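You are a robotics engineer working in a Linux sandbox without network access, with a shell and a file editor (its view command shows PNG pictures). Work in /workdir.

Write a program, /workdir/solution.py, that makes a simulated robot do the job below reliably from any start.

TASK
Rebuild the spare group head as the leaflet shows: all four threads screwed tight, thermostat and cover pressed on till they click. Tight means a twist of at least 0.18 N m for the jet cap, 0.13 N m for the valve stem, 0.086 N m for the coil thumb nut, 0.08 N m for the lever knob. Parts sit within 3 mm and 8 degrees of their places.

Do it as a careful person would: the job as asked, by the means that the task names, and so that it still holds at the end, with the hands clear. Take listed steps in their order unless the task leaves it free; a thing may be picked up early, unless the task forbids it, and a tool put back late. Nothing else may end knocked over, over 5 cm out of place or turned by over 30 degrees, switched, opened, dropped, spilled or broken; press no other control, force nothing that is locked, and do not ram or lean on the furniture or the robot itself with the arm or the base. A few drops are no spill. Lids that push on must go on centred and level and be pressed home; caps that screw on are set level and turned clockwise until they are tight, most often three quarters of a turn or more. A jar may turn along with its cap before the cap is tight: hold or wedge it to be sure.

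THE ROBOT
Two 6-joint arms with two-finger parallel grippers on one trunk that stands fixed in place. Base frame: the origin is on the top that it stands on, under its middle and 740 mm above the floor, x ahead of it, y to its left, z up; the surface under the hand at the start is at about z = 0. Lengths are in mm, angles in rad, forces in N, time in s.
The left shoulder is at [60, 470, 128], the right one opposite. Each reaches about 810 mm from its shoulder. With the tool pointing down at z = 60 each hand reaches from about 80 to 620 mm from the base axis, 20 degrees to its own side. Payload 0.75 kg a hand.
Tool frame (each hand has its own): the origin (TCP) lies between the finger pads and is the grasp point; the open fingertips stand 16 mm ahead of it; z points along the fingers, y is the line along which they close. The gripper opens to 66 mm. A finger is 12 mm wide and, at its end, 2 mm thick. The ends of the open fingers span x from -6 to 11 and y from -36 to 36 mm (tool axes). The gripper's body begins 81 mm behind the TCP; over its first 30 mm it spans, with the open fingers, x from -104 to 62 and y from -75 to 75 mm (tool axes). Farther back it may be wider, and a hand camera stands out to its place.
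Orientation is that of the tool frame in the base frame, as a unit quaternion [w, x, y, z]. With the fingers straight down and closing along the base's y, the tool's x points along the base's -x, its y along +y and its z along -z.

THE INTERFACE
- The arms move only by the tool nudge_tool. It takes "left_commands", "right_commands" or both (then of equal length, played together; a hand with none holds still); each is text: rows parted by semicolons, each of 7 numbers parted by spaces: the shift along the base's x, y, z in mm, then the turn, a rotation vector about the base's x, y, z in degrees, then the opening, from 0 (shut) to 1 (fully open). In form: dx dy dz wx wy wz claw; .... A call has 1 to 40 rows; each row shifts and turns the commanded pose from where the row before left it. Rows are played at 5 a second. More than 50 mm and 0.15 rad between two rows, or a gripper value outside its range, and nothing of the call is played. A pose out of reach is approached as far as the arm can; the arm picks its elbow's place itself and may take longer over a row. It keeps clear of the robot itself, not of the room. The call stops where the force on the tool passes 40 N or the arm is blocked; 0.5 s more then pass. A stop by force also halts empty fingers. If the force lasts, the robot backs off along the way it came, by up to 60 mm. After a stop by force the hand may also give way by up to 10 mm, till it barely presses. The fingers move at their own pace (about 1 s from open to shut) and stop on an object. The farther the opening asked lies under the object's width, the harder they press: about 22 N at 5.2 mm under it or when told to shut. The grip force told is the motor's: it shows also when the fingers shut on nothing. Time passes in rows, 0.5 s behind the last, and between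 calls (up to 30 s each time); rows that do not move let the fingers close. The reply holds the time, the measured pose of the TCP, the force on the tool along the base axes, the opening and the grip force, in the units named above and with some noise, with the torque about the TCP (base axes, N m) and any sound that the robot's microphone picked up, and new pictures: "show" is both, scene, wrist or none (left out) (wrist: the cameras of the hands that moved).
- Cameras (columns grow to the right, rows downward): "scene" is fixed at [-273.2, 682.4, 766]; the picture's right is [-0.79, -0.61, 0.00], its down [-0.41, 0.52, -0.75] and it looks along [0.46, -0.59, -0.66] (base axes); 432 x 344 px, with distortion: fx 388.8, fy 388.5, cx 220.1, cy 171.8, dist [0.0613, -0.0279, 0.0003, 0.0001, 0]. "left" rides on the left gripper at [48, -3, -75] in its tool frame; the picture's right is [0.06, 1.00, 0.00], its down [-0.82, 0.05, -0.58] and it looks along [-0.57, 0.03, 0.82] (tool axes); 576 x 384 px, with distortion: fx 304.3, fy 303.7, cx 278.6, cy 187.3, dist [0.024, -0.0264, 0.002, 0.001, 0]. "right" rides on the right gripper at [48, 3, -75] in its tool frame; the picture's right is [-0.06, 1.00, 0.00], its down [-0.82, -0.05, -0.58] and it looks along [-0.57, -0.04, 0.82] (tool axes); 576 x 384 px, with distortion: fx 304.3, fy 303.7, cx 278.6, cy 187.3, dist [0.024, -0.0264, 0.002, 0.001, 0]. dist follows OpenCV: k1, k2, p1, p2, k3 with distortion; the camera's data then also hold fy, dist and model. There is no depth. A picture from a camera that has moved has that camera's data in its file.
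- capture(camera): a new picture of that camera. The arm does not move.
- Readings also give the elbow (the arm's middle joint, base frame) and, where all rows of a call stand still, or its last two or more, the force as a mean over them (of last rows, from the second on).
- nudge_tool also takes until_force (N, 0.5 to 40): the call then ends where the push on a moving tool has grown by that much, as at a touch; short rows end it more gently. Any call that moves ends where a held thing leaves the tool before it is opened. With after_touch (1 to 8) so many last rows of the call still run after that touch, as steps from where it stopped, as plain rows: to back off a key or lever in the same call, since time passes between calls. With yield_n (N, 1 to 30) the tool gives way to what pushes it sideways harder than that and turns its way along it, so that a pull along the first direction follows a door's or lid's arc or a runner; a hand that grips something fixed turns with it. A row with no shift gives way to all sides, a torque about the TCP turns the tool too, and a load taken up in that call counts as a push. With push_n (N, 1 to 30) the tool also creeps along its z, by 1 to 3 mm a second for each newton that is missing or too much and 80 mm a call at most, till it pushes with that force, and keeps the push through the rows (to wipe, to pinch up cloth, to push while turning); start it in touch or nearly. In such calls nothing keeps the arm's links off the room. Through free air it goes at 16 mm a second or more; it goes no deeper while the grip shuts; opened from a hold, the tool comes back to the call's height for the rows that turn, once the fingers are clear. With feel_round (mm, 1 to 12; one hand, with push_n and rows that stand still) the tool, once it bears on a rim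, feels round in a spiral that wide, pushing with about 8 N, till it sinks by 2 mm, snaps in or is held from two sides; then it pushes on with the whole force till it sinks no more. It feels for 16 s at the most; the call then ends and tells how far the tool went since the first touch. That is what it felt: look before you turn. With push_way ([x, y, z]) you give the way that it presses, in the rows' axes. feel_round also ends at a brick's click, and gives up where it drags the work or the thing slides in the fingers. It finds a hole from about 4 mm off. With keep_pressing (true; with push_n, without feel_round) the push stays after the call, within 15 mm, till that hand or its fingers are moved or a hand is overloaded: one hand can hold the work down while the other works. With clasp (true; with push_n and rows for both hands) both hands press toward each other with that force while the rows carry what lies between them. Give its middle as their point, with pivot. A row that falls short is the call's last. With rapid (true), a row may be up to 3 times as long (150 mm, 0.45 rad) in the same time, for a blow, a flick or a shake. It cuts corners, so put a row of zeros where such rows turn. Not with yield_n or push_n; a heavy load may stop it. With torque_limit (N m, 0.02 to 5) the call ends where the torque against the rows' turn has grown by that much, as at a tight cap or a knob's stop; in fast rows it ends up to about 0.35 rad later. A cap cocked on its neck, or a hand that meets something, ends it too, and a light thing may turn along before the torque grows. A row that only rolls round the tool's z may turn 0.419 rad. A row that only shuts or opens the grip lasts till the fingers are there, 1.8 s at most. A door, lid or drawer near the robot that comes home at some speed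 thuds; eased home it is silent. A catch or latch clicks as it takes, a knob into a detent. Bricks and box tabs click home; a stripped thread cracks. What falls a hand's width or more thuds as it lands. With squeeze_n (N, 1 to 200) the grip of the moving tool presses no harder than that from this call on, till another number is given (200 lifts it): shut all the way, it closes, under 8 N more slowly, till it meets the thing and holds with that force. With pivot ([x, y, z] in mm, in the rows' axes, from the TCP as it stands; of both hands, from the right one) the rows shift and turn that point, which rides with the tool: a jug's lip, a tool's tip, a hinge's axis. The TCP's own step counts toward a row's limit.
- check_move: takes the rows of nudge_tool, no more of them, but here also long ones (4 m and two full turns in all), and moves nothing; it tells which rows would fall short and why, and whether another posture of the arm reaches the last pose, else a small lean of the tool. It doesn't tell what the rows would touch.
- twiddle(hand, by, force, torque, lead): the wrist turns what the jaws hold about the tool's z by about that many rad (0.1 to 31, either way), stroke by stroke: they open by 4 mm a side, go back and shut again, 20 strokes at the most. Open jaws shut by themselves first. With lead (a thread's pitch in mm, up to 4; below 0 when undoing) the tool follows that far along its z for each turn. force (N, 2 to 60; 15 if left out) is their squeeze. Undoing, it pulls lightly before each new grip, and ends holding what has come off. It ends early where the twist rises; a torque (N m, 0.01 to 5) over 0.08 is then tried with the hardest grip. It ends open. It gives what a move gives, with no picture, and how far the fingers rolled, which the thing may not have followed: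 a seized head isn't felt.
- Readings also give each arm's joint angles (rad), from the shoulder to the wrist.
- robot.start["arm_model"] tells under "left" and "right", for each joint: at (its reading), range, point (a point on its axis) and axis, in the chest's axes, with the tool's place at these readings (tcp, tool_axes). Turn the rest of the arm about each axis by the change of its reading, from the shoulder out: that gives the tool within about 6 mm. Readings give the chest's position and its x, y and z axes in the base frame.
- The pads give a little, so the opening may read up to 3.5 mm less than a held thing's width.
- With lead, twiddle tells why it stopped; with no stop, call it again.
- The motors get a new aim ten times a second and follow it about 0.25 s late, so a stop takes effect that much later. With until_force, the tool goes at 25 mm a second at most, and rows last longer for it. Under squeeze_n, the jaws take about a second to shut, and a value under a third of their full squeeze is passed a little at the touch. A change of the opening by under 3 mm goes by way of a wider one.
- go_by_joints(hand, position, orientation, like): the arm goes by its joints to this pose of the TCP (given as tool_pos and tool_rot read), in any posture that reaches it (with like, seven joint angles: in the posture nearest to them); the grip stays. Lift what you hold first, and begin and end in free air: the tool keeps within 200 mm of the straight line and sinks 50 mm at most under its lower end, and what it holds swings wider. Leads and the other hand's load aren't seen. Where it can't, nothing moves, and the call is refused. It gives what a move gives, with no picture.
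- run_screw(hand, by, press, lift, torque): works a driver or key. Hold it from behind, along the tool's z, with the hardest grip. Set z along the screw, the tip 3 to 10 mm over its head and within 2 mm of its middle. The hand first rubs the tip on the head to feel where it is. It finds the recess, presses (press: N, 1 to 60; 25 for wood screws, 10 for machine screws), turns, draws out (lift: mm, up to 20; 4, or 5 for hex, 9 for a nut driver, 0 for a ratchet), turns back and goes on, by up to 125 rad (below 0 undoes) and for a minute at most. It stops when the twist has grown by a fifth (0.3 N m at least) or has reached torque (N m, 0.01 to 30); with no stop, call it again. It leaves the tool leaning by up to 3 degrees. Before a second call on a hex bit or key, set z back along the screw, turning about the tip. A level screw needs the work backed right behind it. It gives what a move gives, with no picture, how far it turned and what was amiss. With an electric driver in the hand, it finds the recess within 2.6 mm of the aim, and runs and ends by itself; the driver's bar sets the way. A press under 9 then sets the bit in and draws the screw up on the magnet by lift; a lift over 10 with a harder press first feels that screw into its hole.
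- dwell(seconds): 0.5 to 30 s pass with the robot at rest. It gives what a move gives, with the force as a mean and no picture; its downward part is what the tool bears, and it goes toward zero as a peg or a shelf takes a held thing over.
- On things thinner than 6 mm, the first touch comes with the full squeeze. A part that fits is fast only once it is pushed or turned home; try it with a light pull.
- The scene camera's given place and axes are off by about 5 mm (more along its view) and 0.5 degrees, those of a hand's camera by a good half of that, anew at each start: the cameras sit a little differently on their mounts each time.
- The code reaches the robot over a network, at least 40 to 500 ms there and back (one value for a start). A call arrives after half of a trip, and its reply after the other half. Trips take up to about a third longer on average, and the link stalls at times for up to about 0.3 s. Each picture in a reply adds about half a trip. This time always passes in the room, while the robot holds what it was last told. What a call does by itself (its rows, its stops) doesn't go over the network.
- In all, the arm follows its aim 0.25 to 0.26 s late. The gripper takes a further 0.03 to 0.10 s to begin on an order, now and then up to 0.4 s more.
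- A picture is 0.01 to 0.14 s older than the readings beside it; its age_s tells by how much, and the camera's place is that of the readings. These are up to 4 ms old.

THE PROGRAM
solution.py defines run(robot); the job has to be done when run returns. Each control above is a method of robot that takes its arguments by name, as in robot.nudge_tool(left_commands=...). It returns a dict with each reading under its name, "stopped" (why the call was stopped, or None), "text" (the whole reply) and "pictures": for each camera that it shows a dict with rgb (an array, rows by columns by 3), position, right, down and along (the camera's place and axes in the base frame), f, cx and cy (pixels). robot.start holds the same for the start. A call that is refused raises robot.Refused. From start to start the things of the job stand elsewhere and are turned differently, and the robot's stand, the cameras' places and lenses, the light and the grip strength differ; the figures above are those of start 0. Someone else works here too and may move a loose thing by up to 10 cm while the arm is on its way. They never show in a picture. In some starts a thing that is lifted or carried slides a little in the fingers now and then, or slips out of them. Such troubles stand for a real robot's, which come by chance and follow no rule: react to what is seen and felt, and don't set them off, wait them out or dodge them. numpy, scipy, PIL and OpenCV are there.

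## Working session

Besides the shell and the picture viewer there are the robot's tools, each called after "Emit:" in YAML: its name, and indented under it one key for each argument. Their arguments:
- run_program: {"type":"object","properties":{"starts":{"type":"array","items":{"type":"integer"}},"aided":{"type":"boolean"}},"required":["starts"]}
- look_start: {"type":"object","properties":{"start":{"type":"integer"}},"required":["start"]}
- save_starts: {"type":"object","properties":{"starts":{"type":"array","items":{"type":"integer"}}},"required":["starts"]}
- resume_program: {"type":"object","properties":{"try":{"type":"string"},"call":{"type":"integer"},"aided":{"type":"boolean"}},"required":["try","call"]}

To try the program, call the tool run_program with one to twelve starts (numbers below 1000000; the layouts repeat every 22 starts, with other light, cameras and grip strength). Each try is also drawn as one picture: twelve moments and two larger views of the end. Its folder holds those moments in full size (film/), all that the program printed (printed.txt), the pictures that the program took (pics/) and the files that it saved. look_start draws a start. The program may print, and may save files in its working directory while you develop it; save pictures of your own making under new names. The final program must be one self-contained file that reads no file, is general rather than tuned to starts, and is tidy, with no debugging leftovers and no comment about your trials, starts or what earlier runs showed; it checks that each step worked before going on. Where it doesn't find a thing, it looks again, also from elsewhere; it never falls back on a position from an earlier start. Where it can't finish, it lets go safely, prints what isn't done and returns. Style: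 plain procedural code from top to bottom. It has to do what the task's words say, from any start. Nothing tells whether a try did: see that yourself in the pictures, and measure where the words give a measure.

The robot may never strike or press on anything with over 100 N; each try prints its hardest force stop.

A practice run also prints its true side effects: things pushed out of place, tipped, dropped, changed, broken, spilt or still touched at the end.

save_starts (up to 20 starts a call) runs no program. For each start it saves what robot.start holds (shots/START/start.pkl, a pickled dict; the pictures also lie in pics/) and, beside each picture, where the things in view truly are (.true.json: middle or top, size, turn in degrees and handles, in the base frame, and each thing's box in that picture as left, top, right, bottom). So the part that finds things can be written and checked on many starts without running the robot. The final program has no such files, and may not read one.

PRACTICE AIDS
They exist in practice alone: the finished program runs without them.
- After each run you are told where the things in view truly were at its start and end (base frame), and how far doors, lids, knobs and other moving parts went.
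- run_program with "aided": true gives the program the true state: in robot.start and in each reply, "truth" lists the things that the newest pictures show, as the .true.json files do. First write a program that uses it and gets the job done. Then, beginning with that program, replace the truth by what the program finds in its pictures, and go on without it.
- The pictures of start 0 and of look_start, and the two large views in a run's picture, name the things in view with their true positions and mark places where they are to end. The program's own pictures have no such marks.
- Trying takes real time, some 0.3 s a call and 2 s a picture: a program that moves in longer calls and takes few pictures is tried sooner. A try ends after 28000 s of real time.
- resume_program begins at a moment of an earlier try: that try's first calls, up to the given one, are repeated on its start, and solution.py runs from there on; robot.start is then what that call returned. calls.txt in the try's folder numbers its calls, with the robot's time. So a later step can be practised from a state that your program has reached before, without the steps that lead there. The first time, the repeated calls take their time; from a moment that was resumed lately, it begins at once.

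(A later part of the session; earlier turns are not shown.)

```bash
cd /workdir; ls; ls src runs; wc -l src/*
```

```text
__pycache__
ba0.py
calls.py
core.py
df2.py
dimfit.py
fake.py
ffit.py
ffit2.py
geo.py
head_fit.pkl
jl.py
kfit.py
kin0.py
lib0.py
lv.sh
mat_fit.pkl
meas.py
mhead.py
mhead2.py
mk.sh
mmat.py
mont.py
pics
plot.py
runs
sagfit.py
shots
show.py
solution.py
src
start0
t1.py
t2.py
t3.py
v
vis0.py
x1.py
runs:
003_start0
004_start0
005_start2
006_start0
007_start3
007_start4
008_start0
009_start0
010_start0
010_start5
011_start0
012_start0
012_start5
012_start6
012_start7
013_start0
013_start1
013_start5
013_start6
013_start7
014_start0
014_start1
014_start2
015_start0
015_start1
015_start2
015_start4

src:
a_head.py
b_things.py
c_filter.py
d_vision.py
dev.py
e_motion.py
f_job.py
  172 src/a_head.py
  123 src/b_things.py
  122 src/c_filter.py
  176 src/d_vision.py
   82 src/dev.py
  239 src/e_motion.py
  250 src/f_job.py
 1164 total
```

```bash
cd /workdir; cat src/a_head.py src/b_things.py src/c_filter.py
```

```text
"""Rebuilds the spare group head with two arms and their hand cameras.

Every thing is known by its shape. The outlines are fitted to the pictures, and one Kalman filter
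keeps the poses of the things together with the errors of the arms' joints and camera mounts.
Lengths are in mm and angles in rad; a pose is a 4 x 4 matrix.
"""
import copy
import itertools

import cv2
import numpy as np
from numpy.linalg import inv, norm
from scipy.spatial import ConvexHull
from scipy.spatial.transform import Rotation

HANDS = ('left', 'right')
DEG = np.pi / 180
STATE = {}   # the robot, its last reply, the filter's covariance
ARMS = {}    # per hand: joint readings, offsets and commands, the opening, what it holds
BODIES = {}  # per name: shapes, parent, pose in the parent, place in the filter


# ---------------------------------------------------------------- poses

def skew(v):
    return np.array([[0, -v[2], v[1]], [v[2], 0, -v[0]], [-v[1], v[0], 0.]])


def pose(position=(0, 0, 0), turn=(0, 0, 0)):
    """The pose at a position, turned by a rotation vector."""
    result = np.eye(4)
    result[:3, :3] = cv2.Rodrigues(np.array(turn, float))[0]
    result[:3, 3] = position
    return result


def rise(height):
    return pose((0, 0, height))


def spin(angle):
    return pose(turn=(0, 0, angle))


def difference(goal, start):
    """The shift and the rotation vector, in the outer frame, from one pose to another."""
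    turn = Rotation.from_matrix(goal[:3, :3] @ start[:3, :3].T).as_rotvec()
    return np.r_[goal[:3, 3] - start[:3, 3], turn]


def between(start, goal, share):
    step = share * difference(goal, start)
    result = pose(turn=step[3:]) @ start
    result[:3, 3] = start[:3, 3] + step[:3]
    return result


def place(frame, points):
    return np.asarray(points, float) @ frame[:3, :3].T + frame[:3, 3]


def adjoint(frame):
    """Takes a small motion from a frame's own axes to the outer frame."""
    result = np.kron(np.eye(2), frame[:3, :3])
    result[:3, 3:] = skew(frame[:3, 3]) @ frame[:3, :3]
    return result


def heading(frame):
    return np.arctan2(frame[1, 0], frame[0, 0])


# ---------------------------------------------------------------- shapes

def lathe(profile, x=0., y=0.):
    """A turned shape, from (radius, height) pairs that run from the bottom outward and up."""
    return dict(profile=np.array(profile, float), centre=np.array([x, y, 0.]))


def peg(radius, bottom, top, bevel=0., x=0., y=0.):
    rim = [(radius, top - bevel), (radius - bevel, top)] if bevel else [(radius, top)]
    return lathe([(0, bottom), (radius, bottom), *rim, (0, top)], x, y)


def tube(outer, inner, bottom, top, x=0., y=0.):
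    return lathe([(inner, bottom), (outer, bottom), (outer, top), (inner, top), (inner, bottom)], x, y)


def hull(corners):
    """A convex shape with its sharp edges and the two faces beside each."""
    solid = ConvexHull(corners)
    normals = solid.equations[:, :3]
    edges = [(*np.delete(triangle, k), face, other)
             for face, triangle in enumerate(solid.simplices) for k, other in enumerate(solid.neighbors[face])
             if other > face and normals[face] @ normals[other] < .999]
    return dict(corners=solid.points, planes=solid.equations, edges=edges)


def block(*spans):
    return hull(list(itertools.product(*spans)))


def outline(shape, eye, step):
    """Points on the edges that a shape shows to an eye: rows of point, tangent and weight."""
    rows = [np.zeros((0, 7))]

    def line(start, end, weight):
        length = norm(end - start)
        count = min(60, int(length / step) + 1)
        share = (np.arange(count)[:, None] + .5) / count
        rows.append(np.c_[start + share * (end - start), np.tile([*(end - start) / length, weight], (count, 1))])

    if 'lines' in shape:
        for start, end in shape['lines']:
            line(start, end, 1)
    elif 'planes' in shape:
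        front = shape['planes'] @ [*eye, 1] > 0
        for i, j, a, b in shape['edges']:
            if front[a] or front[b]:
                line(shape['corners'][i], shape['corners'][j], .4 if front[a] and front[b] else 1)
    else:
        profile, centre = shape['profile'], shape['centre']
        x, y, z = eye - centre
        reach, bearing = np.hypot(x, y), np.arctan2(y, x)
        run = np.diff(profile, axis=0)
        normal = np.c_[run[:, 1], -run[:, 0]] / norm(run, axis=1)[:, None]
        level = normal[:, 1] * z - (normal * profile[:-1]).sum(1)
        for i in range(0 if (profile[0] == profile[-1]).all() else 1, len(run)):
            radius, height = profile[i]
            angle = np.linspace(0, 2 * np.pi, int(np.clip(2 * np.pi * radius / step, 8, 150)), endpoint=False)
            a, b = (normal[k, 0] * reach * np.cos(angle - bearing) + level[k] > 0 for k in (i - 1, i))
            convex, sharp = run[i] @ normal[i - 1] < 0, normal[i] @ normal[i - 1] < .75
            weight = np.where(a & b, .4 * sharp, 1. * (a ^ b) * convex)
            cos, sin, zero = np.cos(angle), np.sin(angle), 0 * angle
            rows.append(np.c_[centre + np.c_[radius * cos, radius * sin, zero + height],
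                              -sin, cos, zero, weight][weight > 0])
        for i in np.flatnonzero((abs(level) < abs(normal[:, 0]) * reach) & (norm(run, axis=1) > .7 * step)):
            for angle in bearing + np.array([-1, 1]) * np.arccos(-level[i] / normal[i, 0] / reach):
                line(*(centre + [r * np.cos(angle), r * np.sin(angle), h] for r, h in profile[i:i + 2]), 1)
    return np.vstack(rows)


def hides(shape, eye, points, slack=.8):
    """Which of the points a shape hides from an eye."""
    result = np.zeros(len(points), bool)
    length = norm(eye - points, axis=1)
    way = (eye - points) / length[:, None]
    if 'planes' in shape:
        rate = way @ shape['planes'][:, :3].T
        reach = -(points @ shape['planes'][:, :3].T + shape['planes'][:, 3] + .03) / (rate + 1e-12)
        enter, leave = np.where(rate < 0, reach, slack).max(1), np.where(rate >= 0, reach, np.inf).min(1)
        return enter.clip(slack) < np.minimum(leave, length)
    if 'profile' in shape:
        profile, start = shape['profile'], points - shape['centre']
        flat, mixed = (way[:, :2] ** 2).sum(1), (start[:, :2] * way[:, :2]).sum(1)
        closest = (-mixed / (flat + 1e-12)).clip(0, length)
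        near = norm(start[:, :2] + closest[:, None] * way[:, :2], axis=1) < profile[:, 0].max() + .1
        start, way, length = start[near], way[near], length[near, None]
        (r0, z0), (dr, dz) = profile[:-1].T, np.diff(profile, axis=0).T
        u, v = r0 * dz + dr * (start[:, 2:] - z0), dr * way[:, 2:]
        a = dz ** 2 * flat[near, None] - v * v + 1e-12
        b = dz ** 2 * mixed[near, None] - u * v
        square = np.where(dz == 0, 0, b * b - a * (dz ** 2 * (start[:, :2] ** 2).sum(1)[:, None] - u * u))
        for sign in (-1, 1):
            t = (sign * np.sqrt(square.clip(0)) - b) / a
            r = np.hypot(start[:, :1] + t * way[:, :1], start[:, 1:2] + t * way[:, 1:2]) - r0
            share = (r * dr + (start[:, 2:] + t * way[:, 2:] - z0) * dz) / (dr * dr + dz * dz)
            result[near] |= ((square >= 0) & (t > slack) & (t < length) & (abs(share - .5) <= .5)
                             & (abs(r - share * dr) < .05)).any(1)
    return result


# ---------------------------------------------------------------- the things of the job

# The head's frame: origin on the table under the middle of the brass disc, x toward the lever.
JET, VALVE, LEVER = (29.2, 0), (-25.8, 0), (101.2, 0)
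HEATER_1, HEATER_2, PROBE, SWITCH = (15.9, 37.9), (-15.9, 37.9), (-15.7, -38), (16, -38)
HEAD = [block((-78, 116), (-71.8, 71.8), (7.7, 7.9)),
        lathe([(0, 30), (58.4, 30), (58.4, 49.7), (54.9, 49.7), (54.9, 60.5), (53.4, 62), (0, 62)]),
        tube(7.8, 5.7, 62, 83.9, *HEATER_1), tube(7.8, 5.7, 62, 83.9, *HEATER_2),
        tube(8.7, 4.4, 62, 73.8, *JET), tube(8.75, 6.45, 62, 73.8, *VALVE),
        tube(6.35, 4, 62, 83.9, *PROBE), tube(10.7, 8.7, 62, 66.9, *SWITCH),
        lathe([(0, 45), (3.8, 45), (3.8, 87.3), (7, 87.3), (7, 89.3), (4, 89.3), (4, 98.4), (3, 99.4), (0, 99.4)],
              *LEVER)]

# The mat's frame: origin on the table under the mat's middle, x along its short side.
MAT_TOP = 8.
SEAL = [tube(12.75, 9.6, 0, 4)]
HEATER = [peg(5, 0, 21), peg(6.95, 21, 37)]
HEXAGON = [(radius * np.sin(a), radius * np.cos(a), z)
           for a in np.arange(6) * np.pi / 3 for radius, z in ((6, 11), (6, 20.5))]


def part(shapes, slot, socket, mouth, seat, width, grip, **more):
    """slot: its place on the mat. mouth, seat: its foot's height in the head as it meets its socket, and at home.
    width, grip: how wide it is where the fingertips take it, and how far that is above its foot."""
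    return dict(shapes=shapes, slot=slot, socket=socket, mouth=mouth, seat=seat, width=width, grip=grip, **more)


PARTS = {
    'jet seal': part(SEAL, (26, -126, 15), JET, 74, 62, 25, 0),
    'valve seal': part(SEAL, (78, -126, 15), VALVE, 74, 62, 25, 0),
    'jet': part([peg(4, 0, 11), hull(HEXAGON), tube(.9, .8, 20.6, 21)], (-26, -126, 8), JET, 74, 63, 11, 13,
                flats=(30, 60)),
    'strainer': part([peg(8, 0, 16, 1)], (-78, -126, 8), JET, 84, 74, 16, 5),
    'jet cap': part([peg(13.3, 0, 30, 1.7)], (-78, -70, 8), JET, 90, 66, 26.6, 14, tight=.18, start=70),
    'plunger': part([peg(5.75, 0, 25), peg(2.55, 25, 32.5)], (-26, -70, 8), VALVE, 74, 62, 11.5, 15),
    'spring': part([tube(4.8, 3.7, 0, 13.2)], (26, -70, 8), VALVE, 95, 88, 9.6, 4),
    'valve stem': part([lathe([(0, 0), (13.25, 0), (13.25, 13.6), (8.2, 13.6), (8.2, 43.6), (3.85, 43.6),
                               (3.85, 58.8), (3.1, 59.5), (0, 59.5)])], (78, -70, 8), VALVE, 102, 66, 26.5, 3,
                       tight=.13, start=70),
    'first heater': part(HEATER, (-26, -14, 8), HEATER_1, 84, 63, 14, 24),
    'second heater': part(HEATER, (-78, -14, 8), HEATER_2, 84, 63, 14, 24),
    'thermostat': part([peg(7.85, 0, 20.3, 1.6)], (78, -14, 8), SWITCH, 67, 62, 15.8, 9, click=True),
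    'probe': part([peg(3.3, 0, 21), peg(6.35, 21, 37.8)], (26, -14, 8), PROBE, 84, 63, 12.7, 24),
    'coil': part([block((-14.8, 14.8), (-14.8, 14.8), (0, 31.6)), lathe([(9.9, 31.7), (8.9, 31.7), (8.9, 31.3)])],
                 (-68, 52, 8), VALVE, 110, 80, 30, 20, flats=(0, 90), over=140),
    'washer': part([tube(10.45, 5, 0, 4)], (-5, 52, 15), VALVE, 126, 112, 21, 0),
    'thumb nut': part([tube(10.55, 4.6, 0, 10.5)], (55, 52, 8), VALVE, 126, 116, 21, 2, tight=.086, start=123),
    'jacket': part([tube(57.8, 56.3, 0, 80)], None, (0, 0), 62, 50, 2, 62, hand='right', rim=57, over=140),
    'lever knob': part([lathe([(0, 0), (10.55, 0), (10.6, 10.4), (12.65, 28.5), (11.7, 33.8), (6, 38), (0, 38)])],
                       (55, 122, 8), LEVER, 99, 89, 24.5, 20, tight=.08, start=96, driver='right'),
    'cover': part([lathe([(0, 0), (60, 0), (60.3, 17.5), (58, 19.8), (14.4, 19.8), (14.4, 32.5), (12.9, 34), (0, 34)])],
                  None, (0, 0), 130, 118, 29, 22, click=True, hand='right'),
}


def stand(radius, pin, name):
    return lathe([(0, 8), (radius, 8), (radius, 14.9), (pin, 14.9), (pin, 18.3), (0, 18.3)], *PARTS[name]['slot'][:2])


def cup(outer, inner, top, name):
    return tube(outer, inner, MAT_TOP, top, *PARTS[name]['slot'][:2])


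MAT = [block((-104, 103.7), (-158.5, 160.2), (7.7, 7.9)),
       stand(10.7, 8.5, 'jet seal'), stand(10.7, 8.5, 'valve seal'), stand(6.9, 2.9, 'washer'),
       cup(7.8, 5, 19, 'jet'), cup(9.65, 6.9, 14.9, 'plunger'), cup(6.9, 4, 21.5, 'probe'),
       cup(8.9, 6, 21.5, 'first heater'), cup(8.9, 6, 21.5, 'second heater')]

# ---------------------------------------------------------------- the robot

SHOULDER = dict(left=np.array([60, 470, 128.]), right=np.array([60, -470, 128.]))
LINKS = np.array([(0, 0, 0), (0, 0, 0), (59.5, 0, 300), (0, 0, 200), (0, 0, 100), (0, 0, 199.85)])
TIP = 16.                           # the fingertips' place along the tool's z
FULL_OPENING = 66.
DOWN = pose(turn=(0, np.pi, 0))     # fingers down, the camera looking along +x
FINGER = [(8.22, 1.58, TIP), (8.22, 0, TIP), (-1.67, 0, TIP), (-1.67, 1.58, TIP),
          (21.4, 30.2, -50), (21.4, 6.6, -50), (-25.8, 6.6, -50), (-25.8, 30.2, -50)]
KNUCKLE = list(itertools.product((-30, 26), (5, 50), (-80, -39)))
GRIPPER = block((-104, 62), (-75, 75), (-200, -81))


def both_fingers(points, opening):
    return [(np.array(points, float) + (0, opening / 2, 0)) * (1, side, 1) for side in (-1, 1)]


def finger_solids(opening):
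    padded = [np.add(corner, margin) for corner in FINGER for margin in itertools.product((-.6, .6), repeat=3)]
    return [hull(points) for piece in (padded, KNUCKLE) for points in both_fingers(piece, opening)]


def finger_edges(opening):
    return [dict(lines=[(p[0], .6 * p[0] + .4 * p[4]), (p[1], p[2]), (p[2], .5 * p[2] + .5 * p[6])])
            for p in both_fingers(FINGER, opening)]


def kinematics(hand, angles):
    """The tool's pose at these joint angles, and each joint's motion as a column (shift at the origin, turn)."""
    frame, columns = pose(SHOULDER[hand]), []
    for joint, (link, angle) in enumerate(zip(LINKS, angles)):
        axis = np.array([0, 1., 0] if joint in (1, 2, 4) else [0, 0, -1. if hand == 'left' else 1.])
        frame = frame @ pose(link, axis * angle)
        axis = frame[:3, :3] @ axis
        columns.append([*skew(frame[:3, 3]) @ axis, *axis])
    return frame, np.array(columns).T


def rates_at(columns, frame):
    """How each joint shifts and turns a frame that rides with the tool."""
    return adjoint(pose(-frame[:3, 3])) @ columns


def joint_angles(reply, hand):
    """The six joint readings, sharpened by the reading of the tool's pose."""
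    angles = np.delete(np.array(reply[hand + '_joint angles'], float), 2)
    w, x, y, z = reply[hand + '_tool_rot']
    told = pose(reply[hand + '_tool_pos'], Rotation.from_quat([x, y, z, w]).as_rotvec())
    tool, columns = kinematics(hand, angles)
    weight = 1 / np.array([.12, .12, .12, .0008, .0008, .0008])
    rates = rates_at(columns, tool) * weight[:, None]
    return angles + np.linalg.solve(rates.T @ rates + np.eye(6) / .0007 ** 2,
                                    rates.T @ (weight * difference(told, tool)))


# ---------------------------------------------------------------- the filter

WOBBLE = np.array([.3, .3, .3, .12 * DEG, .12 * DEG, .12 * DEG])  # what fixed joint offsets leave unexplained


def spread(across, up, tilt, turn):
    """Standard deviations of a pose, the angles given in degrees."""
    return np.array([across, across, up, tilt * DEG, tilt * DEG, turn * DEG])


def add_unknowns(deviations):
    count = len(STATE['cov'])
    STATE['cov'] = np.pad(STATE['cov'], (0, 6))
    STATE['cov'][count:, count:] = np.diag(np.square(deviations))
    return slice(count, count + 6)


def add_body(name, shapes, parent, frame, deviations):
    BODIES[name] = dict(shapes=shapes, parent=parent, pose=frame, at=add_unknowns(deviations))


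def where(name):
    """A body's pose in the base frame."""
    if name is None:
        return np.eye(4)
    if name in HANDS:
        return kinematics(name, ARMS[name]['angles'] + ARMS[name]['offsets'])[0] @ BODIES[name]['pose']
    return where(BODIES[name]['parent']) @ BODIES[name]['pose']


def dependence(name):
    """How the filter's unknowns move a body in the base frame."""
    if name is None:
        return np.zeros((6, len(STATE['cov'])))
    result = dependence(BODIES[name]['parent'])
    result[:, BODIES[name]['at']] += adjoint(where(name))
    if name in HANDS:
        result[:, ARMS[name]['at']] += kinematics(name, ARMS[name]['angles'] + ARMS[name]['offsets'])[1]
    return result


def relative(name, other):
    """How the filter's unknowns move a body against another, in the first one's axes."""
    return adjoint(inv(where(name))) @ (dependence(name) - dependence(other))


def correct(change):
    for body in BODIES.values():
        body['pose'] = body['pose'] @ pose(*change[body['at']].reshape(2, 3))
    for arm in ARMS.values():
        arm['offsets'] = arm['offsets'] + change[arm['at']]


def attach(name, parent):
    """Lets a body ride with another parent from now on."""
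    mapping = np.eye(len(STATE['cov']))
    mapping[BODIES[name]['at']] = relative(name, parent)
    STATE['cov'] = mapping @ STATE['cov'] @ mapping.T
    BODIES[name].update(pose=inv(where(parent)) @ where(name), parent=parent)


def put(name, parent, frame, deviations):
    """Starts a body's estimate afresh."""
    at = BODIES[name]['at']
    STATE['cov'][at, :] = STATE['cov'][:, at] = 0
    STATE['cov'][at, at] = np.diag(np.square(deviations))
    BODIES[name].update(pose=frame, parent=parent)


def loosen(name, deviations, about=np.eye(4)):
    """Admits that a body may have moved; the deviations hold in a frame given in the body's own."""
    at, root = BODIES[name]['at'], adjoint(about) * deviations
    STATE['cov'][at, at] += root @ root.T


def measure(rows, errors, deviations):
    cov = STATE['cov']
    gain = cov @ rows.T @ inv(rows @ cov @ rows.T + np.diag(np.square(deviations)))
    STATE['cov'] = cov - gain @ rows @ cov
    correct(gain @ errors)


def snapshot():
    return (STATE['cov'].copy(), {name: copy.copy(body) for name, body in BODIES.items()},
            {hand: arm['offsets'] for hand, arm in ARMS.items()})


def restore(saved):
    STATE['cov'] = saved[0].copy()
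    for name, body in saved[1].items():
        BODIES[name].update(body)
    for hand, offsets in saved[2].items():
        ARMS[hand]['offsets'] = offsets


def take_readings(reply):
    STATE['reply'] = reply
    for hand, arm in ARMS.items():
        angles = joint_angles(reply, hand)
        kept = np.exp(-abs(angles - arm['angles']).sum() / .6)
        at = BODIES[hand]['at']
        STATE['cov'][at, :] *= kept
        STATE['cov'][:, at] *= kept
        loosen(hand, WOBBLE * np.sqrt(1 - kept ** 2))
        BODIES[hand]['pose'] = between(np.eye(4), BODIES[hand]['pose'], kept)
        arm.update(angles=angles, opening=reply[hand + '_grip_width'])


def begin(robot):
    STATE.update(robot=robot, reply=robot.start, heard=[], cov=np.zeros((0, 0)), random=np.random.default_rng(0))
    BODIES.clear()
    for hand, side in zip(HANDS, (1, -1)):
        angles = joint_angles(robot.start, hand)
        ARMS[hand] = dict(angles=angles, command=angles, adrift=False, sag=np.zeros(6), offsets=np.zeros(6), claw=1.,
                          at=add_unknowns(np.full(6, 2 * DEG)), opening=robot.start[hand + '_grip_width'])
        add_body(hand, [], None, np.eye(4), WOBBLE)
        right, along = np.array([.0598 * side, .99821, 0]), np.array([-.5736, .03436 * side, .81841])
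        mount = pose((47.6, -2.8 * side, -75.6))
        mount[:3, :3] = np.c_[right, np.cross(along, right), along]
        add_body(hand + ' camera', [], hand, mount, spread(2, 3.5, .25, .25))
```

```bash
cd /workdir; cat src/d_vision.py
```

```text
# ---------------------------------------------------------------- seeing

DIRECTIONS = 8      # edge directions told apart in a search
OPPONENT = np.array([(.33, .5, .3), (.4, -.5, .3), (.27, 0, -.6)], np.float32)  # brightness and two colour contrasts


def make_view(hand, picture):
    image = cv2.GaussianBlur(picture['rgb'].astype(np.float32) @ OPPONENT, (0, 0), .6)
    hands = {side: finger_solids(ARMS[side]['opening']) + [GRIPPER] * (side != hand) for side in HANDS}
    return dict(picture, hand=hand, camera=hand + ' camera', hands=hands, maps={},
                slopes=(cv2.Scharr(image, -1, 1, 0) / 32, cv2.Scharr(image, -1, 0, 1) / 32))


def pixels(view, points):
    """Where points in the camera's frame show in the picture."""
    depth = points[..., 2].clip(1)
    x, y = points[..., 0] / depth, points[..., 1] / depth
    k1, k2, p1, p2 = (float(k) for k in view['dist'][:4])
    square = np.minimum(x * x + y * y, 2)
    scale = 1 + square * (k1 + k2 * square)
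    return np.stack([view['f'] * (x * scale + 2 * p1 * x * y + p2 * (square + 2 * x * x)) + view['cx'],
                     view['fy'] * (y * scale + 2 * p2 * x * y + p1 * (square + 2 * y * y)) + view['cy']], -1)


def in_picture(view, spots, margin):
    return ((spots > margin) & (spots < np.array(view['rgb'].shape[1::-1]) - 1 - margin)).all(-1)


def visible_edges(view, names, spacing=3.):
    """The outline points of these bodies that the camera should see, as arrays over the points."""
    camera = where(view['camera'])
    eye, to_camera = camera[:3, 3], inv(camera)
    rows = [np.zeros((0, 9))]
    for index, name in enumerate(names):
        frame = where(name)
        step = spacing * max(90, norm(frame[:3, 3] - eye)) / view['f']
        for shape in BODIES[name]['shapes']:
            found = outline(shape, place(inv(frame), eye), step)
            rows.append(np.c_[place(frame, found[:, :3]), found[:, 3:6] @ frame[:3, :3].T, found[:, 6],
                              np.tile([index, len(rows)], (len(found), 1))])
    rows = np.vstack(rows)
    inside = place(to_camera, rows[:, :3])
    rows = rows[(inside[:, 2] > 30) & in_picture(view, pixels(view, inside), 4)]
    for name in [name for name, body in BODIES.items() if body['shapes'] or name in HANDS]:
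        to_body = inv(where(name))
        for shape in BODIES[name]['shapes'] or view['hands'][name]:
            rows = rows[~hides(shape, place(to_body, eye), place(to_body, rows[:, :3]))]
    points = rows[:, :3]
    spots = pixels(view, place(to_camera, points))
    rates = np.stack([pixels(view, place(to_camera, points + step)) - spots for step in .01 * np.eye(3)], -1) / .01
    along = np.einsum('nij,nj->ni', rates, rows[:, 3:6])
    normals = np.c_[-along[:, 1], along[:, 0]] / (norm(along, axis=1)[:, None] + 1e-9)
    return dict(points=points, spots=spots, normals=normals, rates=rates, weight=rows[:, 6],
                body=rows[:, 7].astype(int), shape=rows[:, 8].astype(int))


def edges_across(view, spots, normals, reach):
    """The edges of the picture along each normal: their distances, and their strengths from 0 to 1."""
    distance = np.arange(-reach - .5, reach + .6, .5)
    path = spots[:, None] + distance[:, None] * normals[:, None]
    nx, ny = normals[:, None, :1], normals[:, None, 1:]
    beside = np.concatenate([-ny, nx], -1)
    dx, dy = (sum(cv2.remap(slope, (path + k * beside).astype(np.float32), None, cv2.INTER_CUBIC,
                            borderMode=cv2.BORDER_REPLICATE) for k in (-1, 0, 1)) / 3 for slope in view['slopes'])
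    across, along = norm(dx * nx + dy * ny, axis=2), norm(dy * nx - dx * ny, axis=2)
    before, here, after = across[:, :-2], across[:, 1:-1], across[:, 2:]
    peak = (here > before) & (here >= after)
    power = (here - 1.5 * along[:, 1:-1]).clip(0) ** 2
    return (distance[1:-1] + peak * .25 * (after - before) / np.maximum(2 * here - before - after, 1e-6),
            peak * power / (power + 9))


def edge_maps(view, blur):
    """Per direction, how strongly each pixel lies on an edge of that direction rather than in clutter."""
    maps = view['maps']
    if not maps:
        dx, dy = view['slopes']
        xx, xy, yy = (np.einsum('ijk,ijk->ij', a, b) for a, b in ((dx, dx), (dx, dy), (dy, dy)))
        across = [np.sqrt(abs(float(np.cos(a)) ** 2 * xx + float(np.sin(2 * a)) * xy + float(np.sin(a)) ** 2 * yy))
                  for a in np.arange(DIRECTIONS) * np.pi / DIRECTIONS]
        power = (np.array(across) - 2 * np.roll(across, DIRECTIONS // 2, axis=0)).clip(0) ** 2
        strength = power / (power + 12)
        maps[0] = strength - strength.mean(0)
    if blur not in maps:
        maps[blur] = np.array([cv2.GaussianBlur(layer, (0, 0), blur) for layer in maps[0]]) * np.hypot(1, blur / 1.5)
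    return maps[blur]


def search(view, name, members):
    """The correction under which a body's outline, and that of its members, best lies on edges of the picture.

    Poses are drawn from what the filter allows; the best are kept and varied on ever sharper edges."""
    random, rows, frame = STATE['random'], relative(name, view['camera']), where(name)
    cov = rows @ STATE['cov'] @ rows.T + 1e-12 * np.eye(6)
    seen = visible_edges(view, members)
    if len(seen['weight']) < 8:
        return np.zeros(len(STATE['cov']))
    picks = random.permutation(len(seen['weight']))[:250]
    points, weight = place(inv(frame), seen['points'][picks]), seen['weight'][picks]
    rates = seen['rates'][picks] @ frame[:3, :3]
    rates = np.concatenate([rates, np.cross(points[:, None], rates)], -1).reshape(-1, 6)
    sight = rates.T @ rates / len(points)
    sizes = np.sqrt(np.linalg.eigvals(cov @ sight).real.clip(0))
    if sizes.max() < 2:
        return np.zeros(len(STATE['cov']))
    normals = seen['normals'][picks]
    direction = np.arctan2(normals[:, 1], normals[:, 0])
    to_camera = inv(where(view['camera'])) @ frame
    blurs = [blur for blur in (6, 6, 3, 3) if blur < sizes.max()] + [1.5, 1.5]
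    count = int(np.clip(40 * np.prod(np.maximum(1, sizes / blurs[0])), 300, 8000))
    poses = 1.3 * random.standard_normal((count, 6)) @ np.linalg.cholesky(cov).T
    for blur in blurs:
        turns = to_camera[:3, :3] @ Rotation.from_rotvec(poses[:, 3:]).as_matrix()
        moved = (points @ turns.transpose(0, 2, 1) + place(to_camera, poses[:, :3])[:, None]).astype(np.float32)
        spots = pixels(view, moved)
        inside = in_picture(view, spots, 0)
        spots = np.where(inside[..., None], spots + .5, 0).astype(int)
        turned = direction + (poses[:, 3:] @ to_camera[2, :3])[:, None]
        layer = np.rint(turned * DIRECTIONS / np.pi).astype(int) % DIRECTIONS
        score = (edge_maps(view, blur)[layer, spots[..., 1], spots[..., 0]] * inside) @ weight / weight.sum()
        best = poses[np.argsort(.003 * ((poses @ inv(cov)) * poses).sum(1) - score)[:40]]
        jitter = np.linalg.cholesky(inv(4 * inv(cov) + 6 * sight / blur ** 2))
        poses = np.r_[best, np.repeat(best, 10, axis=0) + random.standard_normal((400, 6)) @ jitter.T]
    return STATE['cov'] @ rows.T @ inv(cov) @ best[0]


def fit(view, names, searches=()):
    """Updates the filter with the outlines of these bodies.

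    Returns for each how well its edges were found (0 to 1) and how many points of it were in view."""
    cov, total = STATE['cov'], np.zeros(len(STATE['cov']))
    for name in searches:
        change = search(view, name, [n for n in names if name in (n, BODIES[n]['parent'])])
        correct(change)
        total += change
    for widths in ((3, 2.5, 2, 1.5), (1.5, 1.2, 1, 1)):
        seen = visible_edges(view, names)
        if not len(seen['weight']):
            return {name: (0., 0) for name in names}
        distance, strength = edges_across(view, seen['spots'], seen['normals'], int(2.5 * widths[0] + 1))
        push = np.einsum('ni,nij->nj', seen['normals'], seen['rates'])
        push = np.c_[push, np.cross(seen['points'], push)]
        rates, camera = np.zeros((len(push), len(cov))), dependence(view['camera'])
        for index in np.unique(seen['body']):
            own = seen['body'] == index
            rates[own] = push[own] @ (dependence(names[index]) - camera)
        shared = .015 * np.bincount(seen['shape'])[seen['shape']]   # the points of one shape err together
        change = np.zeros(len(cov))
        for width in widths:
            belief = strength * np.exp(-.5 * ((distance - (rates @ change)[:, None]) / width) ** 2)
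            support = belief.sum(1)
            weight = seen['weight'] * support / (support + .25) / ((.5 * width) ** 2 + shared)
            shrink = np.eye(len(cov)) + cov @ (rates.T * weight) @ rates
            wanted = (belief * distance).sum(1) / (support + 1e-9)
            change = np.linalg.solve(shrink, cov @ (rates.T @ (weight * wanted)) - total)
        correct(change)
        total += change
        if abs(rates @ change).max() < .3:
            break
    cov = np.linalg.solve(shrink, cov)
    STATE['cov'] = (cov + cov.T) / 2
    view['seen'] = dict(seen, found=belief.max(1), spots=seen['spots'] + seen['normals'] * (rates @ change)[:, None])
    amount = np.bincount(seen['body'], seen['weight'], len(names))
    found = np.bincount(seen['body'], seen['weight'] * belief.max(1), len(names))
    return {name: (found[i] / (amount[i] + 1e-9), amount[i]) for i, name in enumerate(names)}


def calibrate_mount(hand):
    """Finds how the camera sits on its hand from the outline of the open fingers."""
    view = make_view(hand, STATE['reply']['pictures'][hand])
    BODIES[hand]['shapes'] = finger_edges(ARMS[hand]['opening'])
    quality = fit(view, [hand], [hand])[hand][0]
    BODIES[hand]['shapes'] = []
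    return quality > .6
```

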